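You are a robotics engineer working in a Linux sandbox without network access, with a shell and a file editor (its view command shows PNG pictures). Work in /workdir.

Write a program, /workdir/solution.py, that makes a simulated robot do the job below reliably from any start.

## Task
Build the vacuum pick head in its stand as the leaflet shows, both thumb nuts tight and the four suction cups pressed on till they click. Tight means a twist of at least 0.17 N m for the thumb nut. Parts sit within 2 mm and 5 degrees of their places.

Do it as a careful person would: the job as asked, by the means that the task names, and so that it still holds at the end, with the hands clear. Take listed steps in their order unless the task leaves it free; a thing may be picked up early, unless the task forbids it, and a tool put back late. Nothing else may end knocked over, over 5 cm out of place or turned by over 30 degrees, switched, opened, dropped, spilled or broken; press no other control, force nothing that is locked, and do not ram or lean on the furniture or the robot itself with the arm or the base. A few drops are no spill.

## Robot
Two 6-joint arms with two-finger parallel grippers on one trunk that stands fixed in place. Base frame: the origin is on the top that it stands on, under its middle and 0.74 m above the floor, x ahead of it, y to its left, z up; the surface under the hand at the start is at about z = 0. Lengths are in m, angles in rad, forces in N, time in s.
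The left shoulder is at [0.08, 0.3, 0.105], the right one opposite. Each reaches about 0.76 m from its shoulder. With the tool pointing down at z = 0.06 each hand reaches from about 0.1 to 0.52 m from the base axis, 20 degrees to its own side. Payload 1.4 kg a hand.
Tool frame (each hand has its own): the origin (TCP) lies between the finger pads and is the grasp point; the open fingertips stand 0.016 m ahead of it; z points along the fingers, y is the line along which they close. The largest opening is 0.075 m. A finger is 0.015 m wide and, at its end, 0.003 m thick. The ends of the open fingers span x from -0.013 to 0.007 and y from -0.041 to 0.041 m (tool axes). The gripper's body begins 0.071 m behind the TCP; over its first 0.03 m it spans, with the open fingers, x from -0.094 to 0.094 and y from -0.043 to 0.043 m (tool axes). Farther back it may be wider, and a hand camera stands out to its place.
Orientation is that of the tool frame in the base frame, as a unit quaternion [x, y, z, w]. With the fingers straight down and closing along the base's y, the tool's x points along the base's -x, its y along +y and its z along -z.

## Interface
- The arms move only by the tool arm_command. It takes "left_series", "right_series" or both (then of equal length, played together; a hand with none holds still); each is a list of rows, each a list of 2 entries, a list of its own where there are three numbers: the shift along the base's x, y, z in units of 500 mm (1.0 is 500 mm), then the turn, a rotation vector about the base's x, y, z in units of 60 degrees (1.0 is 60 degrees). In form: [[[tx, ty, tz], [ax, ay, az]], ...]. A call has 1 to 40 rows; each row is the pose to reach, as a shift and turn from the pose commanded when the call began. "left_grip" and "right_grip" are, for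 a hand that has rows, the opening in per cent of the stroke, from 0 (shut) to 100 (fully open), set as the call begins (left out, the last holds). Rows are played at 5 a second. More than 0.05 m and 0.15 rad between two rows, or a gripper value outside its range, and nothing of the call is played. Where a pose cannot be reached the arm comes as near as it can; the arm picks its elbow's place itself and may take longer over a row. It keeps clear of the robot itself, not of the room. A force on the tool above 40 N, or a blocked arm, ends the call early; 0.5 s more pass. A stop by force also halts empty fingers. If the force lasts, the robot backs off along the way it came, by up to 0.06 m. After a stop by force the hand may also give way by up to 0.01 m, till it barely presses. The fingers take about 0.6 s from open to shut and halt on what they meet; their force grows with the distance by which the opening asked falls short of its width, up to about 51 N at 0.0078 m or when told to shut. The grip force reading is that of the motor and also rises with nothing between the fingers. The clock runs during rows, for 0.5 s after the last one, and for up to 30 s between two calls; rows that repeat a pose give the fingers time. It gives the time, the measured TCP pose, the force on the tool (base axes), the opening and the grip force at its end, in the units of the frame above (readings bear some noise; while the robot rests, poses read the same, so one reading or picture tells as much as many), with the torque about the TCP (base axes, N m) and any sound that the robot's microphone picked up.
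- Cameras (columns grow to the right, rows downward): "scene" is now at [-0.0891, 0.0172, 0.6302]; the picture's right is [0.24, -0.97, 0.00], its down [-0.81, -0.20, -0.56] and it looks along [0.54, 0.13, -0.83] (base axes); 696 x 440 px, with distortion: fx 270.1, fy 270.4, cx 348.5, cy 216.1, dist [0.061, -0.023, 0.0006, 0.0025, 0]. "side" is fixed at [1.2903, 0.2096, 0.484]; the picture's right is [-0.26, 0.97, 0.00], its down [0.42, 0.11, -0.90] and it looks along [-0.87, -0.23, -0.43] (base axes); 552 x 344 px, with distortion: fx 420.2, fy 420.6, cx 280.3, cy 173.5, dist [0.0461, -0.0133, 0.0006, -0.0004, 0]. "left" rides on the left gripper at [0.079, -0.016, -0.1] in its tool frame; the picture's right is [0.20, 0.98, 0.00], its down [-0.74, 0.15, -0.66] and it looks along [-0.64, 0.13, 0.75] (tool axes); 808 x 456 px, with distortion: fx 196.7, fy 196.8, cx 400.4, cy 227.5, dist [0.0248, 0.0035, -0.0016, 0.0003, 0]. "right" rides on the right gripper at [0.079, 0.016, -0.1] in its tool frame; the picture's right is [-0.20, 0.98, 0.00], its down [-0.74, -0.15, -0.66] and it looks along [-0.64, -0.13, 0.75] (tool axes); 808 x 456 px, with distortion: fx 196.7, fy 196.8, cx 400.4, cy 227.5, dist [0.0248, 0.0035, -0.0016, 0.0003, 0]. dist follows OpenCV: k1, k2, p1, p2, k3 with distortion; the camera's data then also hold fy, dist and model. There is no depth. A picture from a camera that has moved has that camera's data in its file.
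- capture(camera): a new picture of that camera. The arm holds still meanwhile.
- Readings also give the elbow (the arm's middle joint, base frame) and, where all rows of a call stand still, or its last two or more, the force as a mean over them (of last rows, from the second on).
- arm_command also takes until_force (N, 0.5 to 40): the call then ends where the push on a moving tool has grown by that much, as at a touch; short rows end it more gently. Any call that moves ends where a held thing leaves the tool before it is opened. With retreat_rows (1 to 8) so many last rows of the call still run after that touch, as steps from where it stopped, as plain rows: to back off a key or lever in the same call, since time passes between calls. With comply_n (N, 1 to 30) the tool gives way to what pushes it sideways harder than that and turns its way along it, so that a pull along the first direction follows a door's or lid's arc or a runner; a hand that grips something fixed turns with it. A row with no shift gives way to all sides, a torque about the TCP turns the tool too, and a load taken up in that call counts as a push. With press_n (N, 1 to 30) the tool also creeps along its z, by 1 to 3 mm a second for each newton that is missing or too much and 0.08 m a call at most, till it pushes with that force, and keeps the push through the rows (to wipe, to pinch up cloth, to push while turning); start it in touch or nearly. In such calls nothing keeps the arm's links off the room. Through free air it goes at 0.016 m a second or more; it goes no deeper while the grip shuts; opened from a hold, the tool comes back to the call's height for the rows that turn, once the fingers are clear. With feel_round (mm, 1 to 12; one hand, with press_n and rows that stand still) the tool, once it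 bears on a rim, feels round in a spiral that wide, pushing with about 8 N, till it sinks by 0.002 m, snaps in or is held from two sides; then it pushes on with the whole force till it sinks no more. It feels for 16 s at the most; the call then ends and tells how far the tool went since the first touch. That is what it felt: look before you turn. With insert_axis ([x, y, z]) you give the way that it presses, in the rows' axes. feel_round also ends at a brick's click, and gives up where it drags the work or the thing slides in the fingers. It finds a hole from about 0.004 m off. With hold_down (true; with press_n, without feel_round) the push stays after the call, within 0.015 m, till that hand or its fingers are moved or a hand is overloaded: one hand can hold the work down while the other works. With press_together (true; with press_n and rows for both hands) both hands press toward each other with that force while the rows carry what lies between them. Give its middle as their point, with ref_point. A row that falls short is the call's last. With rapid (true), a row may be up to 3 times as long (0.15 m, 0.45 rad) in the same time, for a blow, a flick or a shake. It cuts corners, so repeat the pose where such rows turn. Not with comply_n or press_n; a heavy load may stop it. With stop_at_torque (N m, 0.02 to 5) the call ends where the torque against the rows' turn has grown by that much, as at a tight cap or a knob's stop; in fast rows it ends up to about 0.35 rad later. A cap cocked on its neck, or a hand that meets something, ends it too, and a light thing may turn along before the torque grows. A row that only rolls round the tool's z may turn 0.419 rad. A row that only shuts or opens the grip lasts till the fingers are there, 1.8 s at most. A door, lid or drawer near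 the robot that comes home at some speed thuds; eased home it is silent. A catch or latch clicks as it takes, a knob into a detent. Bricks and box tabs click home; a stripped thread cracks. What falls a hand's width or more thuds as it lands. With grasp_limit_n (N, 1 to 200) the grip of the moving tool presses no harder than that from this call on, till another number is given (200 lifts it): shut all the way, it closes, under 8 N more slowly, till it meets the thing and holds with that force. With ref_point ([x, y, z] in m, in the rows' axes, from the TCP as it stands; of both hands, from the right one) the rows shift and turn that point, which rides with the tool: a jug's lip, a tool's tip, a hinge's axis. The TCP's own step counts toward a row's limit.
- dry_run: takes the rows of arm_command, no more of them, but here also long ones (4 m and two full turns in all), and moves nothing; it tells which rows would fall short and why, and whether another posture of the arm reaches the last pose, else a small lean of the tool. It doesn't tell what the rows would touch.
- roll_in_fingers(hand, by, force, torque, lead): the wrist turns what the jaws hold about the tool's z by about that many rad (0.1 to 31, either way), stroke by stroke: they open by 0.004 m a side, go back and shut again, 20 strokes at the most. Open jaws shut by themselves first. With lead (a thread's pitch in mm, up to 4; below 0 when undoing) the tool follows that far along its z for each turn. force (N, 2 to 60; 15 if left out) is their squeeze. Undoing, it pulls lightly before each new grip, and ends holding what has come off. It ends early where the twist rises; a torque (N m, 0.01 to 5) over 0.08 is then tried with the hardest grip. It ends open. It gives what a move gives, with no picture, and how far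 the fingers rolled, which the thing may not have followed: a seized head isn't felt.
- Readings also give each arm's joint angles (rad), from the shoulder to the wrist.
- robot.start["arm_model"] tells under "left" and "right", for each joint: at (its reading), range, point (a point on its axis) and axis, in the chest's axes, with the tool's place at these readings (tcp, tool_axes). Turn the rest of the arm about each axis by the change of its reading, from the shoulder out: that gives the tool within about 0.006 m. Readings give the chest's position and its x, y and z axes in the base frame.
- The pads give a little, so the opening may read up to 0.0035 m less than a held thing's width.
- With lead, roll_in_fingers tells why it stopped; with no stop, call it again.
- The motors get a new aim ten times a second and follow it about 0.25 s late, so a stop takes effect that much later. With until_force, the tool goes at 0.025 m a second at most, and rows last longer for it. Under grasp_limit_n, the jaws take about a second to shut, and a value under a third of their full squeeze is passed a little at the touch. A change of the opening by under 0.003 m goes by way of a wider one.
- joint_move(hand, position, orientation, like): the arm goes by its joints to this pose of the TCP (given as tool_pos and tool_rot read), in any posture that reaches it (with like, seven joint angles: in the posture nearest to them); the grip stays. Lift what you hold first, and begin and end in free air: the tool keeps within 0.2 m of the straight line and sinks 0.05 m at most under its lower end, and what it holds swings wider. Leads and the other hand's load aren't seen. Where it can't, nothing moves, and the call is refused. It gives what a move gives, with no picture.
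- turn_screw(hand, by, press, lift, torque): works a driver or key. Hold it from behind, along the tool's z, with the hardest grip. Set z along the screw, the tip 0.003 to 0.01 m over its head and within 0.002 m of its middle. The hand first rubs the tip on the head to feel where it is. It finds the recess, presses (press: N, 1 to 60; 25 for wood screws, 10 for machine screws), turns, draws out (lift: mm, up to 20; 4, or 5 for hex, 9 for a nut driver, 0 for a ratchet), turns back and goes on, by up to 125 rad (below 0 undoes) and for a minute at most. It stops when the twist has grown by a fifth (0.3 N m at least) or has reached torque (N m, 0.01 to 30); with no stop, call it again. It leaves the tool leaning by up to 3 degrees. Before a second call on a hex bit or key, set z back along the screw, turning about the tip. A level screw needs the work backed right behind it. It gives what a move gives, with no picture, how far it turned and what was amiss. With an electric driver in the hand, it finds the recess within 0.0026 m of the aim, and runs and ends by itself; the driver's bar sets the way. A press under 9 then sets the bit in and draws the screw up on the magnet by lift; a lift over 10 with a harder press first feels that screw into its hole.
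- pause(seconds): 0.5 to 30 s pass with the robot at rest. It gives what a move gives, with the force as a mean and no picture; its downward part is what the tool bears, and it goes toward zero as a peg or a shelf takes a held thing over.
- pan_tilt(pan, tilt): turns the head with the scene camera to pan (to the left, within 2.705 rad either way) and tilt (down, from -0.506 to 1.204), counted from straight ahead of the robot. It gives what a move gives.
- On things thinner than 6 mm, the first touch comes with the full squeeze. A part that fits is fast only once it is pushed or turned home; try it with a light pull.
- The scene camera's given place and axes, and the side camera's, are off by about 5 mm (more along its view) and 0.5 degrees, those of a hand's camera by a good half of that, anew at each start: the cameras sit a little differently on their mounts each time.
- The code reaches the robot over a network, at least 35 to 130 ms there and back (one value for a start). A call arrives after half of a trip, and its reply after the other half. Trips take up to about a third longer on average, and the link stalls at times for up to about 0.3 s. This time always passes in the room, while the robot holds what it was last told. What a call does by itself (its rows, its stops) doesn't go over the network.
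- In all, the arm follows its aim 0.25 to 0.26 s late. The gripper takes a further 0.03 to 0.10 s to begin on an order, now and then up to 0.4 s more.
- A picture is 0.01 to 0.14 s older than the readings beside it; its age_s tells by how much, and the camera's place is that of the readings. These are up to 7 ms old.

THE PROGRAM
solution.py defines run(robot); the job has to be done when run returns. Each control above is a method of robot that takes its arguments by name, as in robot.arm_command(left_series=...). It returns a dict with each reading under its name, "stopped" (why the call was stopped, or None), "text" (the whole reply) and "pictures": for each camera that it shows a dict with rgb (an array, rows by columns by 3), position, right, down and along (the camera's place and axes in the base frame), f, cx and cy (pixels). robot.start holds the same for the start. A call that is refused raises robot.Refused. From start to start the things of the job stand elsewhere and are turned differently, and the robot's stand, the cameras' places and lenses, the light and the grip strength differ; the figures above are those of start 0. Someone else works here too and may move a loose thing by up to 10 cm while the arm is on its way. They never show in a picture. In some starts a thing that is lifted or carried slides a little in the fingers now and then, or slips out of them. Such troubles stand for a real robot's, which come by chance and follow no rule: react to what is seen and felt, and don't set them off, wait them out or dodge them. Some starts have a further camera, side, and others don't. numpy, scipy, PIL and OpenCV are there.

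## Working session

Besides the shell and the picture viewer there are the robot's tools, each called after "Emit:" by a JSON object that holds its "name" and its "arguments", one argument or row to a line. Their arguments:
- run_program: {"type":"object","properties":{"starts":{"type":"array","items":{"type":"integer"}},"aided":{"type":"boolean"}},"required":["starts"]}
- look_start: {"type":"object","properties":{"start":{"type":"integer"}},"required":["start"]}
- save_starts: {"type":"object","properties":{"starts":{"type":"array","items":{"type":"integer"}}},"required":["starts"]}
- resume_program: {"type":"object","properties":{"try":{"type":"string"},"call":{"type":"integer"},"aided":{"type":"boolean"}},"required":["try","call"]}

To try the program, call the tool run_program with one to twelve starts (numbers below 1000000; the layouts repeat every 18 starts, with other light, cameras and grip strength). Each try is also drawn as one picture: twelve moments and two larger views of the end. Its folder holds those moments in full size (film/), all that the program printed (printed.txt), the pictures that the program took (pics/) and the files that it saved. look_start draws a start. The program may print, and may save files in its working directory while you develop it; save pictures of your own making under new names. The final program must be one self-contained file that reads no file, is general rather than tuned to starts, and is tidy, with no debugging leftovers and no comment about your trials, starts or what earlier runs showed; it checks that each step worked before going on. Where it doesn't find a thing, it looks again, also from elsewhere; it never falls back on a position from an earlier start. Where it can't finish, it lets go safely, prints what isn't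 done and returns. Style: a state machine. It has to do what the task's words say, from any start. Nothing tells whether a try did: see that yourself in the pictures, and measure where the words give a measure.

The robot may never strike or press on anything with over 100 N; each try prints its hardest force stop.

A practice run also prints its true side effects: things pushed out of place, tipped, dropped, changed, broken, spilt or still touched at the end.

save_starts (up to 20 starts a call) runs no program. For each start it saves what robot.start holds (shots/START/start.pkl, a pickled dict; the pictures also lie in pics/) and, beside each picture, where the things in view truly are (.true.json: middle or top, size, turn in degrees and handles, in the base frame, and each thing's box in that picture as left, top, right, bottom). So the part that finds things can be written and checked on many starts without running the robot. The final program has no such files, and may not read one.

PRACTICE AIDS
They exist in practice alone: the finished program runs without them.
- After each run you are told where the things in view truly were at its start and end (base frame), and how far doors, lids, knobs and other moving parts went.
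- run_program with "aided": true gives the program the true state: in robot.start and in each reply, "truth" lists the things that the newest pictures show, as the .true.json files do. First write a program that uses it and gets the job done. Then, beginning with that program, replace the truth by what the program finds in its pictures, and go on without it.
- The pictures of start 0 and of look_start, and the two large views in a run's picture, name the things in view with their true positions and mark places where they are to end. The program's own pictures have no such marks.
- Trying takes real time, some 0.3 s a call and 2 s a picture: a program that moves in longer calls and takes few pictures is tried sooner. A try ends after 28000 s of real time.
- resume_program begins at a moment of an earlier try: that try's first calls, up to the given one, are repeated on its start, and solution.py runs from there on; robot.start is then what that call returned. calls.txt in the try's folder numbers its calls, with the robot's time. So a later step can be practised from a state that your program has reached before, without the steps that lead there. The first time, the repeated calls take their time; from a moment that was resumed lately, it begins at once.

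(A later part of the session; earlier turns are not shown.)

```bash
cd /workdir/dev && cat parts.txt && wc -l p_*.py && cat p_grasp.py p_job.py
```

```text
p_geom
p_shape
p_view
p_fit
p_things
p_arm
p_survey
p_world
p_hand
p_plan
p_grasp
p_job
  123 p_arm.py
  127 p_fit.py
   87 p_geom.py
  158 p_grasp.py
  229 p_hand.py
  361 p_job.py
  107 p_plan.py
  115 p_shape.py
  111 p_survey.py
  119 p_things.py
   91 p_view.py
  168 p_world.py
 1796 total

# ---------------------------------------------------------------- ways to hold the parts

SPARE_OPENING, NUT_OPENING, STROKE_ANGLE = 0.012, 0.034, 170 * DEG
LEAST_COST = 0.55           # of being anywhere
LIFT = {"bar": 0.04, "plate": 0.03, "stem": 0.036, "cup": 0.025, "nut": 0.025}      # how far a part is raised from its place
HOVER = {"bar": 0.03, "plate": 0.058, "stem": 0.03, "cup": 0.028, "nut": 0.025}     # how high it arrives over its seat


class Grasp:
    """A way to hold a part: where the fingertips pinch it (mm), and how the tool leans and turns on it.

    The pads lie flat on the part unless they are rolled, to pinch it across its diagonal, or skewed."""

    def __init__(self, at, width, pitch, yaw=None, roll=0.0, skew=0.0, cost=0.0):
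        self.at, self.width, self.pitch, self.yaw = np.array(at) * MM, width * MM, pitch, yaw
        self.lean, self.square, self.cost = rot_z(skew) @ rot_x(roll) @ tool_axes(0, pitch), not (roll or skew), cost
        self.tip = np.array([1.5 + 5 * np.sin(pitch), 0, 14]) * MM

    def tool(self, part_pose, heading=None):
        """The tool's pose on the part; on a round part it has the heading, in the base frame, that is given."""
        R = rot_z(heading - yaw_of(part_pose) if self.yaw is None else self.yaw) @ self.lean
        return part_pose @ pose(R, self.at - R @ self.tip)

    def above(self, tool, height, taking=False):
        """The tool's pose so high over the given one; a long part is approached and lifted along a slant."""
        return shifted(tool, height * (UP - 0.4 * tool[:3, 2] * (1, 1, 0) * (taking and self.yaw is not None)))


class Hold(Grasp):
    """A grasp with the part as it truly sits in the fingers."""

    def __init__(self, grasp, part):
        self.__dict__.update(grasp.__dict__, part=part)

    def tool(self, part_pose, heading=None):
        back = inverse(self.part.pose_on_parent())
        turn = 0.0 if heading is None else heading - heading_of(part_pose @ back)
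        return part_pose @ pose(rot_z(turn)) @ back


def grasps_for(kind):
    pitches = np.r_[-25:51:5, 53:69:3] * DEG
    if kind in ROUND:
        height, width = {"stem": (15, 12), "cup": (8.5, 20), "nut": (6, 24)}[kind]
        grasps = [Grasp((0, 0, height), width, pitch, cost=1.5 * abs(pitch - 10 * DEG)) for pitch in pitches]
        return sorted(grasps, key=lambda grasp: grasp.cost)
    grasps = []
    for x, yaw, pitch in product((0, -20, 20, -40, 40, -55, 55, -70, 70, -80, 80, -90, 90), (0, np.pi), pitches):
        cost = abs(pitch - 10 * DEG) + abs(x) / 60
        if kind == "plate":
            grasps += [Grasp((x, 0, 3), 30, pitch, yaw, roll, True, cost + 4 * abs(roll)) for roll in np.r_[-30:31:10] * DEG]
        else:
            heights = (6, 13, 16) if abs(x) < 50 else (13, 16)
            grasps += [Grasp((x, 0, z), 36, pitch, yaw, flat=True, cost=cost + (x / 70) ** 2 + (z - 6) ** 2 / 120) for z in heights]
    if kind == "bar":
        grasps += [Grasp((x, 0, BAR_HEIGHT + 5), 8, pitch, yaw, cost=4 + abs(pitch))
                   for x, yaw, pitch in product(STUDS, (-np.pi / 2, np.pi / 2), pitches[5:])]
    return sorted(grasps, key=lambda grasp: grasp.cost)


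def strain_of(q):
    """A cost for a posture near the joints' limits, a straight elbow or a bent wrist."""
    return 0.03 / min((q - LOW).min(), (HIGH - q).min()) + 0.4 / (q[2] - 0.24) ** 2 + 0.1 * abs(q[5]) + 0.2 * abs(q[4] - np.pi / 2)


def headings_at(hand, point, step):
    out = point - base_of(hand.side)
    return np.arctan2(out[1], out[0]) + np.arange(-120, 121, step) * DEG


class Station:
    """A place where a hand takes or leaves a part, with the poses that the part may have there."""

    def __init__(self, hand, part, poses, taking):
        self.hand, self.part, self.poses, self.taking = hand, part, poses, taking
        self.room, self.lift = Room(hand, but=[part], parked=True), (LIFT if taking else HOVER)[part.kind]

    def options(self, grasp):
        """The postures in reach with this grasp, the most comfortable first."""
        options = []
        for part_pose, heading in product(self.poses, [None] if grasp.yaw is not None else headings_at(self.hand, self.poses[0][:3, 3], 10)):
            tool = grasp.tool(part_pose, heading)
            low = self.hand.joints_to(tool, 0.04)
            high = None if low is None else self.hand.joints_to(grasp.above(tool, self.lift, self.taking), 0.04)
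            if high is not None:
                options.append((max(strain_of(low), strain_of(high)), part_pose, heading, tool, low, high))
        return sorted(options, key=lambda option: option[0])

    def best(self, grasp, limit=np.inf):
        """The cost, part pose and heading of the best way to be here with this grasp."""
        best, opening = (np.inf, None, None), grasp.width + SPARE_OPENING
        body = gripper_balls(self.hand.side, opening)[2 * len(FINGER_BALLS):]
        for cost, part_pose, heading, tool, low, high in self.options(grasp):
            if cost + 0.3 > min(best[0], limit):
                break
            if self.part.shape.gaps(moved_balls(inverse(part_pose) @ tool, body)).min() < 0.0005:
                continue
            risk = self.room.risk(low, opening)
            if cost + risk < best[0]:
                best = min(best, (cost + max(risk, self.room.risk(high, opening)), part_pose, heading), key=lambda b: b[0])
        return best


class Carry:
    """The best hand and grasp for taking a part from where it is to one of some poses."""

    def __init__(self, world, part, goals):
        self.part, self.cost = part, np.inf
        for hand in world.hands.values():
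            source, target = Station(hand, part, [part.pose()], True), Station(hand, part, goals, False)
            for grasp in grasps_for(part.kind):
                if grasp.cost + 2 * LEAST_COST > self.cost:
                    break
                taking, _, heading = source.best(grasp, self.cost - grasp.cost - LEAST_COST)
                cost = grasp.cost + taking
                cost += target.best(grasp, self.cost - cost)[0] if cost + LEAST_COST < self.cost else np.inf
                if cost < self.cost:
                    self.cost, self.hand, self.grasp, self.heading = cost, hand, grasp, heading

    def tool(self, height=0.0):
        """The tool's pose for taking the part, or so high over it."""
        return self.grasp.above(self.grasp.tool(self.part.pose(), self.heading), height, True)


class Strokes:
    """The best hand, lean and range of headings for turning a nut on its stud."""

    def __init__(self, world, nut, seat):
        self.nut, self.worth = nut, 0.0
        for hand, pitch in product(world.hands.values(), np.r_[0:56:5] * DEG):
            grasp = Grasp((0, 0, min(7 + 6 * pitch, 11.5)), 24, pitch)
            room, run, ease = Room(hand, but=[nut], parked=True), [], np.cos(pitch)
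            for heading in headings_at(hand, seat[:3, 3], 5) if STROKE_ANGLE * ease > 1.2 * self.worth else ():
                q = hand.joints_to(grasp.tool(seat, heading), 0.05)
                cost = np.inf if q is None or q[2] < 0.72 else strain_of(q) + room.risk(q, NUT_OPENING)
                run = (run + [(heading, cost)])[-round(STROKE_ANGLE / (5 * DEG)) - 1:] if cost < 4 else []
                worth = (run[-1][0] - run[0][0]) * ease / (1 + 0.2 * np.mean([c for _, c in run])) if len(run) > 3 else 0
                if worth > self.worth:
                    self.worth, self.hand, self.grasp, self.first, self.last = worth, hand, grasp, run[-1][0], run[0][0]
                    self.easiest = min(run[3:], key=lambda item: item[1])[0]
        if not self.worth:
            raise Trouble("no hand can turn the nut")

    def tool(self, heading, height=0.0):
        return shifted(self.grasp.tool(self.nut.pose(), heading), height * UP)

    def heading(self):
        return self.easiest + wrap(heading_of(self.hand.pose()) - self.easiest)

    def path(self, end, lead=0.0):
        """Readings for a swing round the nut to this heading, with the fingers following a thread of this lead."""
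        start = self.heading()
        headings = np.linspace(start, end, int(abs(end - start) / 0.125) + 2)[1:]
        path = [self.hand.joints_to(self.tool(h, lead * (h - start) / (2 * np.pi)), 0.0) for h in headings]
        if any(q is None for q in path):
            raise Trouble("a stroke is out of reach")
        return path

# ---------------------------------------------------------------- the job

SEARCH_ORDER = ("leaflet", "stand", "plate rest", "board", "block", "bar rest", "nut")
GRIP = {"bar": 200, "plate": 200, "stem": 30, "cup": 25, "nut": 30}                 # newtons
ENTRY = {"bar": 10, "plate": 42, "stem": SPIGOT, "cup": 10, "nut": 7}               # how high over its seat a part first meets it
LEADING = {"bar": [(-90, 0, 0), (90, 0, 0)], "plate": [(-60, 0, 0), (60, 0, 0)],    # the points of it that have to line up
           "stem": [(0, 0, -SPIGOT)], "cup": [(0, 0, 0)], "nut": [(0, 0, 0)]}
PLATE_TOP = BAR_HEIGHT + FLANGE + PLATE_HEIGHT


class Seat:
    """A place for a part on another thing, or on the table."""

    def __init__(self, parent, local):
        self.parent, self.local = parent, local

    def pose(self):
        return self.local if self.parent is None else self.parent.pose() @ self.local

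    def turned(self):
        return Seat(self.parent, self.local @ pose(rot_z(np.pi)))


class Job:
    """The state machine: each state is a method that returns the name of the next."""

    def __init__(self, robot):
        self.world = World(robot)
        self.seated, self.run_down, self.tight, self.troubles = [], [], [], 0
        self.hand = self.part = self.carry = self.hold = self.seat = self.heading = self.strokes = None

    def step(self, state):
        try:
            return getattr(self, state)()
        except (Trouble, self.world.robot.Refused) as trouble:
            print(f"{state}: {trouble}")
            self.troubles += 1
            return "recover"

    # Finding the things.

    def fold(self, hand, goal):
        count = int(np.abs(goal - hand.q).max() / 0.1) + 2
        hand.follow(list(np.linspace(hand.q, goal, count)[1:]), hold=3)

    def prepare(self):
        world = self.world
        for hand in world.hands.values():
            hand.calibrate(world.view(hand.side))
        for hand in world.hands.values():
            hand.take_command()
            self.fold(hand, np.r_[hand.q[0], PARKED["right"][1:]])
        self.fold(world.hands["left"], PARKED["left"])
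        return "survey"

    def survey(self):
        world = self.world
        world.call("pan_tilt", pan=0.15, tilt=1.03)
        view = world.view("scene")
        world.hide_robot(view, view.told)
        overview = Overview(view, view.told)
        for kind in SEARCH_ORDER:
            found = []
            for score, *guess in overview.candidates(kind, 3):
                at, support = overview.refine(kind, *guess)
                found.append((score + support, score, support, at))
            for total, score, support, at in sorted(found, key=lambda f: -f[0])[:2 if kind == "nut" else 1]:
                print(" ", kind, round(score, 2), round(support, 2), at)
                thing = world.add(kind, None, flat_pose(*at), spread_of(9, 1.0 * (kind != "nut"), 0, 0))
                for load, along, z in LOADS[kind]:
                    world.add(load, thing, place(along, z), spread_of(0.3, 0.3 * (load not in ROUND), 0, 0))
                overview.cover(kind, flat_pose(*at))
        return "choose"

    # Deciding what comes next.

    def done(self, kind):
        return [part for part in self.seated if part.kind == kind]

    def free_places(self, kind, places, height):
        """The seats along the bar that have no such part yet, the farthest from the robot first."""
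        bar = self.world.one("bar")
        seats = [Seat(bar, place(x, height)) for x in places]
        seats = [s for s in seats if all(norm((part.pose() - s.pose())[:2, 3]) > 0.01 for part in self.done(kind))]
        return sorted(seats, key=lambda seat: -norm(seat.pose()[:2, 3] - (0, -0.1)))

    def choose(self):
        """The leaflet's order; the plate rocks on the stems, so both nuts are run down before either is tightened."""
        world, nuts = self.world, self.done("nut")
        if not self.done("bar"):
            return self.plan("bar", Seat(world.one("stand"), place(0, POCKET_FLOOR)))
        if len(self.done("stem")) < 4:
            return self.plan("stem", self.free_places("stem", HOLES, BAR_HEIGHT)[0])
        if not self.done("plate"):
            return self.plan("plate", Seat(world.one("bar"), place(0, BAR_HEIGHT + FLANGE)))
        waiting = [nut for nut in nuts if nut not in self.run_down]
        if not waiting and len(nuts) < 2:
            return self.plan("nut", self.free_places("nut", STUDS, PLATE_TOP + THREAD_START)[-1])
        if len(self.tight) < 2:
            self.part = (waiting or [nut for nut in nuts if nut not in self.tight])[-1]
            return "reach_nut"
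        if len(self.done("cup")) < 4:
            return self.plan("cup", self.free_places("cup", HOLES, BAR_HEIGHT + STEM_BODY)[0])
        return "finish"

    def plan(self, kind, seat):
        """Picks the part of this kind that is easiest to carry to the seat."""
        goals = [seat.pose()] if kind in ROUND else [seat.pose(), seat.turned().pose()]
        carries = []
        for part in self.world.all(kind):
            if part not in self.seated and all(carry.cost > 3 for carry in carries):
                carries.append(Carry(self.world, part, goals))
        carry = min(carries, key=lambda c: c.cost)
        if carry.cost == np.inf:
            raise Trouble(f"no hand can carry the {kind}")
        self.carry, self.hand, self.part, self.seat = carry, carry.hand, carry.part, seat
        g = carry.grasp
        print("carry", kind, carry.hand.side, round(carry.cost, 2), g.at, round(g.pitch / DEG), g.yaw, carry.heading)
        return "take"

    # Moving a part.

    def see(self, thing, doubt=4):
        if not self.world.look(self.hand, thing, doubt):
            raise Trouble(f"the {thing.kind} isn't where it was thought to be")

    def line_up(self, thing, goal, points, tolerance):
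        """Looks and corrects till these points of the tool are at their places at the goal."""
        hand = self.hand
        for _ in range(4):
            self.see(thing)
            if hand.off(goal(), points) < tolerance:
                return
            hand.settle(goal(), points, 0.7 * tolerance, 4)
        if hand.off(goal(), points) > tolerance + 0.001:
            raise Trouble("the hand doesn't come to its place")

    def pinch(self, width, force):
        self.hand.grip(0, force, 5)
        if not width - 0.005 < self.hand.width < width + 0.004:
            raise Trouble("the fingers don't hold the part as they should")

    def take(self):
        world, hand, part, carry = self.world, self.hand, self.part, self.carry
        grasp, lift, opening = carry.grasp, LIFT[part.kind], carry.grasp.width + SPARE_OPENING
        park(world.other(hand))
        high = hand.joints_to(carry.tool(0.065), 0.04)
        clear = high is not None and Room(hand).risk(high, opening) < 1.5
        travel(hand, high if clear else hand.joints_to(carry.tool(lift)), opening)
        part.root().doubt(2)
        self.see(part, 12)
        if clear:
            hand.move(carry.tool(lift - 0.003), 0.06)
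            self.see(part)
        hand.settle(carry.tool(lift - 0.006), [grasp.tip], 0.002, 2)
        hand.move(carry.tool(0.001))
        self.line_up(part, carry.tool, [grasp.tip], 0.0012)
        self.pinch(grasp.width, GRIP[part.kind])
        world.look(hand, part, 0)
        self.attach()
        hand.move(grasp.above(hand.pose(), lift, True))
        part.doubt(0.5)
        self.see(part)
        return "bring"

    def attach(self):
        """The part now goes with the hand; the pads have squared it and drawn it to their middle."""
        hand, part, grasp = self.hand, self.part, self.carry.grasp
        local = inverse(hand.pose()) @ part.pose()
        across = np.array([0, 1.0, 0]) - local[1, 2] * local[:3, 2] if part.kind in ROUND else local[:3, 1] * np.sign(local[1, 1])
        R = rot_of(np.cross(across / norm(across), (0, 1, 0)) * grasp.square) @ local[:3, :3]
        part.put(hand, pose(R, apply(local, grasp.at) * (1, 0, 1) - R @ grasp.at), spread_of(1, 3) * (not grasp.square))
        part.doubt(1)
        hand.held, hand.weight, self.hold = part, WEIGHTS[part.kind], Hold(grasp, part)

    def goal(self, height=0.0):
        """The tool's pose that has the held part so high over its seat."""
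        return shifted(self.hold.tool(self.seat.pose(), self.heading), height * UP)

    def points(self):
        return apply(self.part.pose_on_parent(), np.array(LEADING[self.part.kind]) * MM)

    def heights(self):
        return self.hand.miss(self.goal(), self.points())[:, 2]

    def bring(self):
        hand, part, seat = self.hand, self.part, self.seat
        poses = [seat.pose()] if part.kind in ROUND else [seat.pose(), seat.turned().pose()]
        cost, best, self.heading = Station(hand, part, poses, False).best(self.hold)
        if cost == np.inf:
            raise Trouble(f"the {part.kind} can't be brought to its seat as it is held")
        self.seat = seat if best is poses[0] else seat.turned()
        travel(hand, hand.joints_to(self.goal(HOVER[part.kind])))
        part.doubt(0.5)
        if seat.parent.kind == "bar":
            seat.parent.doubt(0.4)
        self.see(part)
        hand.move(self.goal(ENTRY[part.kind] * MM + 0.007))
        self.see(part)
        return "insert"

    def insert(self):
        hand, entry = self.hand, ENTRY[self.part.kind] * MM
        for _ in range(3):
            hand.nudge(self.goal(entry + 0.004), self.points())
            self.line_up(self.part, lambda: self.goal(entry + 0.003), self.points(), 0.0009)
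            if self.lower(0.008 if self.part.kind == "cup" else 0.002):
                return "press" if self.part.kind == "cup" else "release"
            hand.move(self.goal(entry + 0.007))
            self.part.doubt(1)
            self.see(self.part)
        raise Trouble(f"the {self.part.kind} doesn't go into its seat")

    def push(self, force, step=0.004, sway=(0, 0)):
        """One step down with this force behind it; gives how far the part sank."""
        hand, before = self.hand, self.heights().mean()
        effort = np.r_[sway, -force] @ hand.slopes(self.points().mean(0))[:3]
        hand.move(self.goal(before - step), 0.02, learn=False, effort=effort, hold=1)
        print("   push", force, sway, (self.heights() / MM).round(1))
        return before - self.heights().mean()

    def lower(self, home):
        """Lets the part down; where it catches, pushes harder and sways it. Says whether it got so near to its seat."""
        caught = 0
        for _ in range(30):
            sway = 1.5 * rot_z(caught * np.pi / 2)[:2, 0] * (caught > 2)
            if self.push(2 * min(caught, 3), sway=sway.round(1)) < 0.001:
                caught += 1
                if caught > 6 or caught > 1 and self.heights().max() < home - 0.0005:
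                    break
        self.part.doubt(0.5)
        self.world.look(self.hand)
        print("  depth", (self.heights() / MM).round(1))
        return self.heights().max() < home

    def press(self):
        for force in (6, 9, 12, 15, 18, 21, 24, 27, 30):
            self.push(force, 0.002)
            if "snap" in self.world.reply["text"]:
                return "release"
        raise Trouble("the cup doesn't click")

    def release(self):
        world, hand, part, seat = self.world, self.hand, self.part, self.seat
        hand.weight = 0.0
        hand.follow([hand.q + hand.slack], hold=0, learn=False)
        hand.grip(hand.width + SPARE_OPENING, 200, 3)
        hand.held = None
        part.put(seat.parent, seat.local, spread_of(1.0, 0.5, 1.5, 1))
        world.look(hand, part, 0)
        hand.move(shifted(hand.pose(), HOVER[part.kind] * UP))
        self.see(part, 0)
        error = world.belief.x[part.slot]
        print("seated", part.kind, error * 1000)
        if abs(error[2]) > 0.004 or norm(error[3:5]) > 8 * DEG:
            raise Trouble(f"the {part.kind} hasn't stayed in its seat")
        play = flat_pose(error[0], error[1], error[5]) if part.kind == "bar" else pose()
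        part.put(seat.parent, seat.local @ play, spread_of(0.4, 0.15, 0.6 if part.kind == "nut" else 0.1, 0.1))
        self.seated.append(part)
        hand.shunned = []
        return "choose"

    # Turning the nuts.

    def clearance(self):
        """How high the nut stands over the plate."""
        return self.part.pose_on_parent()[2, 3] - PLATE_TOP * MM

    def reach_nut(self):
        world, nut = self.world, self.part
        strokes = self.strokes = Strokes(world, nut, shifted(nut.pose(), -self.clearance() * UP))
        hand = self.hand = strokes.hand
        print("strokes", hand.side, round(strokes.grasp.pitch / DEG), round(strokes.first / DEG), round(strokes.last / DEG), round(strokes.easiest / DEG))
        park(world.other(hand))
        travel(hand, hand.joints_to(strokes.tool(strokes.easiest, 0.022)), NUT_OPENING)
        self.see(nut, 0)
        hand.settle(strokes.tool(strokes.easiest, 0.018), [strokes.grasp.tip], 0.002, 2)
        hand.move(strokes.tool(strokes.easiest, 0.001))
        self.line_up(nut, lambda: strokes.tool(strokes.easiest), [strokes.grasp.tip], 0.0015)
        return "tighten" if nut in self.run_down else "screw"

    def swing_to(self, heading):
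        """Takes the open fingers round the nut."""
        hand, strokes = self.hand, self.strokes
        hand.grip(NUT_OPENING, 200, 1)
        hand.follow(strokes.path(heading), hold=1)
        hand.settle(strokes.tool(heading), [strokes.grasp.tip], 0.0025, 2, 1)

    def stroke(self, angle):
        """Grips the nut and turns it by this angle at most; says whether it turned freely."""
        hand, nut, strokes = self.hand, self.part, self.strokes
        self.swing_to(min(strokes.first, max(strokes.last + angle, strokes.easiest + angle / 2)))
        self.pinch(0.024, 20)
        start = strokes.heading()
        free = hand.follow(strokes.path(max(start - angle, strokes.last), THREAD_LEAD * MM), hold=1, learn=False, stop_at_torque=0.2)
        nut.local = shifted(nut.local, THREAD_LEAD * MM * (strokes.heading() - start) / (2 * np.pi) * UP)
        self.world.belief.loosen(nut.slot[2:3], [0.06 * MM])
        print("   stroke", free, round((start - strokes.heading()) / DEG), round(self.clearance() / MM, 2))
        return free

    def screw(self):
        """Runs the nut down till it is just clear of the plate."""
        turned = 0.0
        for _ in range(90):
            angle = (self.clearance() - 0.0008) / (THREAD_LEAD * MM) * 2 * np.pi
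            if angle < 0.5:
                self.run_down.append(self.part)
                return "tighten" if len(self.run_down) == 2 else "leave_nut"
            free = self.stroke(angle)
            turned += min(angle, self.strokes.first - self.strokes.last)
            if not free or turned > min(5.0, angle - 0.5):
                self.see(self.part, 0)
                turned = 0.0
        raise Trouble("the nut doesn't go down")

    def tighten(self):
        for _ in range(24):
            if not self.stroke(np.pi) and self.twist():
                self.tight.append(self.part)
                return "leave_nut"
        raise Trouble("the nut doesn't get tight")

    def twist(self):
        """Twists the nut with a known torque and a firm grip; says whether it holds against that."""
        hand, strokes = self.hand, self.strokes
        self.swing_to(strokes.easiest)
        self.pinch(0.024, 45)
        for torque in (0.05, 0.1, 0.15, 0.2, 0.25, 0.3, 0.35, 0.4, 0.4):
            before = strokes.heading()
            path = [hand.joints_to(pose(rot_z(-0.005) @ hand.pose()[:3, :3], self.part.pose()[:3, 3] + rot_z(-0.005) @ (hand.pose() - self.part.pose())[:3, 3]), 0.0)]
            hand.follow(path, hold=2, learn=False, effort=-torque * hand.slopes(strokes.grasp.tip)[5])
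            print("   twist", torque, round((before - strokes.heading()) / DEG, 1))
            if strokes.easiest - strokes.heading() > 15 * DEG:
                return False
        return before - strokes.heading() < 1.0 * DEG

    def leave_nut(self):
        hand, strokes = self.hand, self.strokes
        hand.follow([hand.q + hand.slack], hold=0, learn=False)
        self.swing_to(strokes.easiest)
        hand.move(strokes.tool(strokes.easiest, 0.022))
        self.see(self.part, 0)
        print("nut at", round(self.clearance() / MM, 2))
        return "choose"

    # When something has gone wrong.

    def recover(self):
        return None

    def finish(self):
        for hand in self.world.hands.values():
            park(hand)
        return None


def run(robot):
    job, state = Job(robot), "prepare"
    while state:
        state = job.step(state)
```

```bash
cd /workdir/dev && cat p_geom.py p_shape.py p_view.py p_fit.py
```

```text
from itertools import product

import cv2
import numpy as np
from scipy.spatial import ConvexHull
from scipy.spatial.transform import Rotation

MM = 0.001
DEG = np.pi / 180
UP = np.array([0.0, 0.0, 1.0])


# ---------------------------------------------------------------- poses

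def rot_x(a):
    c, s = np.cos(a), np.sin(a)
    return np.array([[1, 0, 0], [0, c, -s], [0, s, c]])


def rot_y(a):
    c, s = np.cos(a), np.sin(a)
    return np.array([[c, 0, s], [0, 1, 0], [-s, 0, c]])


def rot_z(a):
    c, s = np.cos(a), np.sin(a)
    return np.array([[c, -s, 0], [s, c, 0], [0, 0, 1]])


def rot_of(vector):
    return cv2.Rodrigues(np.array(vector, float))[0]


def vector_of(R):
    return Rotation.from_matrix(R).as_rotvec()


def pose(R=None, p=(0, 0, 0)):
    T = np.eye(4)
    if R is not None:
        T[:3, :3] = R
    T[:3, 3] = p
    return T


def flat_pose(x, y, yaw, z=0.0):
    return pose(rot_z(yaw), (x, y, z))


def small_pose(twist):
    """Pose of a shift (first three numbers) and a rotation vector (last three)."""
    return pose(rot_of(twist[3:]), twist[:3])


def inverse(T):
    return pose(T[:3, :3].T, -T[:3, :3].T @ T[:3, 3])


def apply(T, points):
    return np.asarray(points, float) @ T[:3, :3].T + T[:3, 3]


def shifted(T, shift):
    return pose(T[:3, :3], T[:3, 3] + shift)


def difference(A, B):
    """Shift and rotation vector, in the outer frame, that take pose B to pose A."""
    return np.r_[A[:3, 3] - B[:3, 3], vector_of(A[:3, :3] @ B[:3, :3].T)]


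def yaw_of(T):
    return np.arctan2(T[1, 0], T[0, 0])


def tilt_of(T):
    return np.arccos(np.clip(T[2, 2], -1, 1))


def wrap(angle, period=2 * np.pi):
    return (angle + period / 2) % period - period / 2


def norm(v):
    return float(np.linalg.norm(v))


# ---------------------------------------------------------------- shapes

class Shape:
    """A rigid thing made of boxes and turned bodies; its sizes are given in millimetres."""

    def __init__(self, spacing=3.0):
        self.spacing = spacing * MM
        self.boxes, self.cylinders, self.cones, self.hulls = [], [], [], []
        self.samples = []           # point, tangent, the normals of the two faces that meet there, and whether it is rounded
        self.table = None

    def line(self, a, b, normal=UP, other=UP):
        a, b = np.array(a, float) * MM, np.array(b, float) * MM
        n = max(1, int(norm(b - a) / self.spacing - 0.27))
        for t in (np.arange(n) + 1) / (n + 1):
            self.samples.append(np.r_[a + t * (b - a), (b - a) / norm(b - a), normal, other, 0])
        return self

    def box(self, lo, hi, edges="top side foot"):
        lo, hi = np.array(lo, float), np.array(hi, float)
        self.boxes.append((lo * MM, hi * MM))
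        axes = np.eye(3)
        for k in range(3):
            i, j = (k + 1) % 3, (k + 2) % 3
            for si in (-1, 1):
                for sj in (-1, 1):
                    a = lo.copy()
                    a[i], a[j] = (hi if si > 0 else lo)[i], (hi if sj > 0 else lo)[j]
                    b = a.copy()
                    b[k] = hi[k]
                    if ("side" if k == 2 else "top" if a[2] == hi[2] else "foot") in edges:
                        self.line(a, b, si * axes[i], sj * axes[j])
        return self

    def hull(self, points):
        """A convex body that only serves to hide other things."""
        self.hulls.append(np.unique(ConvexHull(np.array(points) * MM).equations.round(6), axis=0))
        return self

    def ring(self, x, y, z, r, faces=((0, 1), (0, 1)), rounded=False):
        """A level circle; faces holds the (outward, upward) normals of the surfaces that meet in it.

        A rounded one shows only where it is the thing's silhouette."""
        n = max(12, int(2 * np.pi * r * MM / self.spacing * 1.5 + 0.27))
        for a in 2 * np.pi * (np.arange(n) + 0.5) / n:
            out = np.array([np.cos(a), np.sin(a), 0])
            self.samples.append(np.r_[(np.array([x, y, z]) + r * out) * MM, np.cross(UP, out),
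                                      faces[0][0] * out + faces[0][1] * UP, faces[1][0] * out + faces[1][1] * UP, rounded])
        return self

    def turned(self, x, y, z0, z1, r0, r1=None, rims="top foot"):
        r1 = r0 if r1 is None else r1
        self.cylinders.append(np.array([x, y, z0, z1, min(r0, r1)]) * MM)
        n = max(1, int((z1 - z0) * MM / self.spacing * 1.5 - 0.27))
        for t in (np.arange(n) + 1) / (n + 1):
            self.cones.append([x * MM, y * MM, (z0 + t * (z1 - z0)) * MM, (r0 + t * (r1 - r0)) * MM,
                               (r1 - r0) / (z1 - z0)])
        wall = (z1 - z0, r0 - r1)
        if "top" in rims:
            self.ring(x, y, z1, r1, (wall, (0, 1)))
        if "foot" in rims:
            self.ring(x, y, z0, r0, (wall, (0, -1)))
        return self

    def outline(self, eye):
        """Edge points, their tangents and whether they face an eye at this place (own frame)."""
        if self.table is None:
            self.table = np.array(self.samples).reshape(-1, 13), np.array(self.cones).reshape(-1, 5)
        samples, cones = self.table
        sight = eye - samples[:, :3]
        points, tangents = [samples[:, :3]], [samples[:, 3:6]]
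        first, second = (sight * samples[:, 6:9]).sum(1) > 0, (sight * samples[:, 9:12]).sum(1) > 0
        facing = [np.where(samples[:, 12] > 0, first ^ second, first | second)]
        x, y, z, r, slope = cones.T
        cosine = (r + (eye[2] - z) * slope) / np.maximum(np.hypot(eye[0] - x, eye[1] - y), 1e-6)
        for side in (-1, 1):
            a = np.arctan2(eye[1] - y, eye[0] - x) + side * np.arccos(np.clip(cosine, -1, 1))
            points.append(np.c_[x + r * np.cos(a), y + r * np.sin(a), z])
            tangents.append(np.c_[slope * np.cos(a), slope * np.sin(a), np.ones(len(a))])
            facing.append(np.abs(cosine) < 0.95)
        return np.vstack(points), np.vstack(tangents), np.concatenate(facing)

    def hides(self, eye, points, grow):
        """Which points this shape, grown by so much, hides from the eye (own frame)."""
        d = points - eye
        d = np.where(np.abs(d) < 1e-9, 1e-9, d)
        hidden = np.zeros(len(points), bool)
        for lo, hi in self.boxes:
            a, b = (lo - grow - eye) / d, (hi + grow - eye) / d
            hidden |= np.maximum(np.minimum(a, b).max(1), 0) < np.minimum(np.maximum(a, b).min(1), 1)
        for planes in self.hulls:
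            rate = d @ planes[:, :3].T
            at = (grow - planes[:, :3] @ eye - planes[:, 3]) / np.where(np.abs(rate) < 1e-9, 1e-9, rate)
            hidden |= np.where(rate < 0, at, 0).max(1) < np.where(rate < 0, 1, np.minimum(at, 1)).min(1)
        flat = (d[:, :2] ** 2).sum(1)
        for x, y, z0, z1, r in self.cylinders:
            o = eye[:2] - (x, y)
            middle = -(d[:, :2] @ o) / flat
            half = np.sqrt(np.maximum(middle ** 2 - (o @ o - (r + grow) ** 2) / flat, 0))
            a, b = (z0 - grow - eye[2]) / d[:, 2], (z1 + grow - eye[2]) / d[:, 2]
            enter = np.maximum(np.maximum(middle - half, np.minimum(a, b)), 0)
            hidden |= enter < np.minimum(np.minimum(middle + half, np.maximum(a, b)), 1)
        return hidden

    def gaps(self, balls):
        """How far each ball (own frame) stays from this shape."""
        gaps = np.full(len(balls), np.inf)
        for lo, hi in self.boxes:
            out = np.maximum(lo - balls[:, :3], balls[:, :3] - hi)
            gaps = np.minimum(gaps, np.linalg.norm(np.maximum(out, 0), axis=1) + np.minimum(out.max(1), 0))
        for x, y, z0, z1, r in self.cylinders:
            radial, axial = np.hypot(balls[:, 0] - x, balls[:, 1] - y) - r, np.maximum(z0 - balls[:, 2], balls[:, 2] - z1)
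            gaps = np.minimum(gaps, np.hypot(np.maximum(radial, 0), np.maximum(axial, 0)) + np.minimum(np.maximum(radial, axial), 0))
        return gaps - balls[:, 3]

# ---------------------------------------------------------------- pictures

DIRECTIONS = np.array([d / norm(d) for d in np.mgrid[-1:2, -1:2, -1:2].reshape(3, -1).T if d.any()])


class View:
    """One picture with its camera."""

    def __init__(self, picture):
        self.rgb = np.ascontiguousarray(np.asarray(picture["rgb"])[:, :, :3]).astype(np.float32)
        self.height, self.width = self.rgb.shape[:2]
        self.focal = np.array([picture["f"], picture.get("fy", picture["f"])], float)
        self.centre = np.array([picture["cx"], picture["cy"]], float)
        self.dist = np.array(picture.get("dist", np.zeros(5)), float)
        axes = np.column_stack([picture["right"], picture["down"], picture["along"]])
        u, _, vt = np.linalg.svd(axes)
        self.told = pose(u @ vt, picture["position"])
        self.blind = np.zeros((self.height, self.width), np.uint8)
        soft = cv2.GaussianBlur(self.rgb, (0, 0), 0.6)
        grey = soft.mean(2, keepdims=True)
        self.colours = np.ascontiguousarray((grey + 1.5 * (soft - grey)) / np.sqrt(3), np.float32)
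        self.maps = {}

    def project(self, points):
        """Pixels of points in the camera's frame."""
        depth = np.maximum(points[..., 2], 1e-3)
        x, y = np.clip(points[..., 0] / depth, -3, 3), np.clip(points[..., 1] / depth, -3, 3)
        k1, k2, p1, p2, k3 = self.dist
        r2 = x * x + y * y
        rim = np.minimum(r2, 1.2 * ((self.width / 2) ** 2 + (self.height / 2) ** 2) / self.focal[0] ** 2)
        radial = 1 + rim * (k1 + rim * (k2 + rim * k3))
        u = x * radial + 2 * p1 * x * y + p2 * (r2 + 2 * x * x)
        v = y * radial + p1 * (r2 + 2 * y * y) + 2 * p2 * x * y
        return np.stack([u, v], -1) * self.focal + self.centre

    def rays(self, pixels):
        """Lines of sight in the camera's frame, one metre deep."""
        K = np.array([[self.focal[0], 0, self.centre[0]], [0, self.focal[1], self.centre[1]], [0, 0, 1]])
        flat = cv2.undistortPoints(np.array(pixels, float).reshape(-1, 1, 2), K, self.dist).reshape(-1, 2)
        return np.c_[flat, np.ones(len(flat))]

    def shows(self, points, border=4):
        uv = self.project(points)
        inside = (points[:, 2] > 0.02) & (uv > border).all(1) & (uv < (self.width - border, self.height - border)).all(1)
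        at = np.where(inside[:, None], uv, 0).round().astype(int)
        return inside & (self.blind[at[:, 1], at[:, 0]] == 0)

    def hide(self, points, margin):
        """Makes the view blind over the hull of these points (camera frame)."""
        hull = cv2.convexHull(self.project(points).round().astype(np.int32))
        cv2.fillConvexPoly(self.blind, hull, 1)
        if margin:
            cv2.polylines(self.blind, [hull], True, 1, 2 * margin)

    def hide_balls(self, balls):
        """Makes the view blind over these balls (camera frame)."""
        for ball in balls[balls[:, 2] > balls[:, 3] + 0.02]:
            self.hide(ball[:3] + ball[3] * DIRECTIONS, 0)

    def sample(self, image, pixels):
        pixels = np.asarray(pixels, np.float32)
        return cv2.remap(image, pixels[..., 0], pixels[..., 1], cv2.INTER_LINEAR, borderMode=cv2.BORDER_REPLICATE)

    def edges_across(self, pixels, normals, reach):
        """Offsets and strengths of the four clearest edges along each normal."""
        steps = np.arange(-np.ceil(reach) - 1.5, np.ceil(reach) + 1.6, 0.5)
        line = pixels[:, None] + steps[None, :, None] * normals[:, None]
        along = normals[:, None, ::-1] * (1, -1)
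        profile = sum(self.sample(self.colours, line + t * along) for t in (-1, 0, 1)) / 3
        slope = np.linalg.norm(profile[:, 2:] - profile[:, :-2], axis=2)
        slope[:, 1:-1] = (slope[:, :-2] + 2 * slope[:, 1:-1] + slope[:, 2:]) / 4
        left, middle, right = slope[:, :-2], slope[:, 1:-1], slope[:, 2:]
        strength = np.where((middle > left) & (middle >= right), middle, 0)
        offset = steps[2:-2] + 0.25 * (left - right) / np.minimum(left - 2 * middle + right, -1e-6)
        best = np.argsort(-strength, axis=1)[:, :4]
        return np.take_along_axis(offset, best, 1), np.take_along_axis(strength, best, 1)

    def edge_maps(self, blur):
        """For each of eight directions, how clear an edge with that normal lies near each pixel."""
        if blur not in self.maps:
            gx = cv2.Sobel(self.colours, cv2.CV_32F, 1, 0, scale=1 / 8)
            gy = cv2.Sobel(self.colours, cv2.CV_32F, 0, 1, scale=1 / 8)
            xx, xy, yy = (gx * gx).sum(2), (gx * gy).sum(2), (gy * gy).sum(2)
            size = np.sqrt(xx + yy)
            clear = size ** 2 / (size ** 2 + 30) * size / (cv2.dilate(size, np.ones((5, 5))) + 1e-3)
            angle = np.arctan2(2 * xy, xx - yy)
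            layers = [clear * np.maximum(np.cos(angle - k * np.pi / 4), 0) ** 3 for k in range(8)]
            self.maps[blur] = np.stack([cv2.GaussianBlur(m.astype(np.float32), (0, 0), blur) for m in layers])
        return self.maps[blur]


# ---------------------------------------------------------------- fitting shapes to pictures

class Outline:
    """The visible edge points of some shapes in a view, and how they move with the unknowns.

    poses_of(x) gives the pose of every shape in the camera's frame. Only the shapes
    listed in `used` give points; all of them can hide points."""

    def __init__(self, view, shapes, poses_of, x, used, groups):
        self.view, self.poses_of = view, poses_of
        poses = poses_of(x)
        back = [inverse(T) for T in poses]
        own, ahead, owner = [np.zeros((0, 3))], [np.zeros((0, 3))], [np.zeros(0, int)]
        for k in used:
            points, tangents, facing = shapes[k].outline(back[k][:3, 3])
            keep = facing & view.shows(apply(poses[k], points))
            own.append(points[keep])
            ahead.append(points[keep] + tangents[keep] * shapes[k].spacing)
            owner.append(np.full(keep.sum(), k))
        self.own, self.owner = np.vstack(own), np.concatenate(owner)
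        seen = self.in_camera(poses)
        step = view.project(self.in_camera(poses, np.vstack(ahead))) - view.project(seen)
        length = np.linalg.norm(step, axis=1)
        keep = length > 0.15
        group = np.asarray(groups)[self.owner]
        for k, shape in enumerate(shapes):
            grow = np.where(group == groups[k], -0.5 * MM, 1.2 * MM)
            for amount in np.unique(grow):
                some = keep & (grow == amount)
                keep[some] = ~shape.hides(back[k][:3, 3], apply(back[k], seen[some]), amount)
        self.own, self.owner = self.own[keep], self.owner[keep]
        self.normals = step[keep][:, ::-1] * (1, -1) / length[keep, None]
        self.share = np.minimum(length[keep] / 3, 1)

    def in_camera(self, poses, points=None):
        T = np.asarray(poses)[self.owner]
        return np.einsum("nij,nj->ni", T[:, :3, :3], self.own if points is None else points) + T[:, :3, 3]

    def pixels(self, x):
        return self.view.project(self.in_camera(self.poses_of(x)))

    def slopes(self, x, basis):
        """Pixel shift of each point per unit of each column of the basis."""
        at = self.pixels(x)
        return np.stack([(self.pixels(x + 1e-4 * b) - at) * 1e4 for b in basis.T], -1)


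def search_outline(outline, x, basis, rng):
    """Coarse search for the mix of the basis' columns that lays the outline on the picture's edges."""
    view = outline.view
    some = rng.choice(len(outline.own), 260, p=outline.share / outline.share.sum())
    at, slopes = outline.pixels(x)[some], outline.slopes(x, basis)[some]
    layer = (np.arctan2(outline.normals[some, 1], outline.normals[some, 0]) * 8 / np.pi).round().astype(int) % 8
    _, spread, modes = np.linalg.svd(slopes.reshape(-1, slopes.shape[2]) / np.sqrt(len(some)), full_matrices=False)
    modes, spread = modes[spread > 0.3], spread[spread > 0.3]
    if not len(modes):
        return np.zeros(basis.shape[1])
    slopes = (slopes @ modes.T).astype(np.float32)
    best = np.zeros((1, len(modes)))
    stages = [(5.0, np.inf, 5000), (3.0, 4.0, 2500), (3.0, 2.0, 2000), (1.5, 1.5, 2000), (1.5, 0.7, 1500)]
    if spread[0] < 5:
        stages = [(3.0, np.inf, 1500)] + stages[3:]
    for blur, pixels, count in stages:
        jitter = rng.standard_normal((count, len(modes))) * np.minimum(1.2, pixels / spread)
        tries = np.vstack([best, best[rng.integers(len(best), size=count)] + jitter])
        uv = at + (tries.astype(np.float32) @ slopes.reshape(-1, len(modes)).T).reshape(len(tries), -1, 2) + 0.5
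        u, v = np.clip(uv[..., 0], 0, view.width - 1).astype(int), np.clip(uv[..., 1], 0, view.height - 1).astype(int)
        score = view.edge_maps(blur)[layer, v, u].mean(1)
        score = score / max(score.max(), 1e-6) - 0.006 * (tries ** 2).sum(1)
        best = tries[np.argsort(-score)[:40 if blur > 2 else 15]]
    return best[0] @ modes


class Fit:
    """Fits unknowns x, with a prior mean and covariance, so that shapes lie on a view's edges.

    `active` lists the unknowns that the poses depend on; the others follow by their correlation."""

    def __init__(self, view, shapes, poses_of, mean, cov, used=None, groups=None, active=None, seed=0):
        used = range(len(shapes)) if used is None else used
        groups = [0] * len(shapes) if groups is None else groups
        active = np.arange(len(mean)) if active is None else active
        size, axes = np.linalg.eigh(cov[np.ix_(active, active)])
        full = cov[:, active] @ axes[:, size > 1e-10] / np.sqrt(size[size > 1e-10])
        self.x, self.cov, self.surprise = np.array(mean, float), cov, 0.0
        self.owner, self.share, self.found = np.zeros(0, int), np.zeros(0), np.zeros(0, bool)
        outline = Outline(view, shapes, poses_of, self.x, used, groups)
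        if len(outline.own) < 6:
            return
        slopes = outline.slopes(self.x, full)
        _, spread, modes = np.linalg.svd(slopes.reshape(-1, full.shape[1]), full_matrices=False)
        basis = full @ modes[spread > 0.05].T
        if not basis.shape[1]:
            basis = full @ modes[:1].T
        mix = search_outline(outline, self.x, basis, np.random.default_rng(seed))
        information = np.eye(len(mix))
        for reach in (4.0, 2.5, 1.5):
            self.x = mean + basis @ mix
            outline = Outline(view, shapes, poses_of, self.x, used, groups)
            if len(outline.own) < 6:
                return
            self.pixels = outline.pixels(self.x)
            offsets, strengths = view.edges_across(self.pixels, outline.normals, reach + 0.5)
            clear = strengths ** 2 / (strengths ** 2 + 30) * np.sqrt(strengths / (strengths.max(1, keepdims=True) + 1e-6))
            slopes = np.einsum("nk,nkj->nj", outline.normals, outline.slopes(self.x, basis))
            start, rows = mix.copy(), np.arange(len(offsets))
            for width in reach * np.array([1, 0.85, 0.7, 0.6, 0.6]):
                gaps = offsets - (slopes @ (mix - start))[:, None]
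                weights = clear * np.maximum(1 - (gaps / (1.5 * width)) ** 2, 0) ** 2
                pick = weights.argmax(1)
                self.gaps, self.weights = gaps[rows, pick], weights[rows, pick] * outline.share / 0.7 ** 2
                information = np.eye(len(mix)) + (slopes.T * self.weights) @ slopes
                mix = mix + np.linalg.solve(information, slopes.T @ (self.weights * self.gaps) - mix)
        self.x = mean + basis @ mix
        self.cov = cov - basis @ (np.eye(len(mix)) - np.linalg.inv(information)) @ basis.T
        self.surprise = norm(mix)
        self.outline, self.owner, self.share = outline, outline.owner, outline.share
        self.targets = self.pixels + outline.normals * offsets[rows, pick][:, None]
        self.found = (np.abs(self.gaps) < 1.0) & (strengths[rows, pick] > 3.5)

    def support(self, shapes=None):
        """The share of these shapes' visible outline that lies on edges, and how many points that is."""
        some = np.ones(len(self.owner), bool) if shapes is None else np.isin(self.owner, shapes)
        found = self.share[some & self.found].sum()
        return found / max(self.share[some].sum(), 1e-6), found
```

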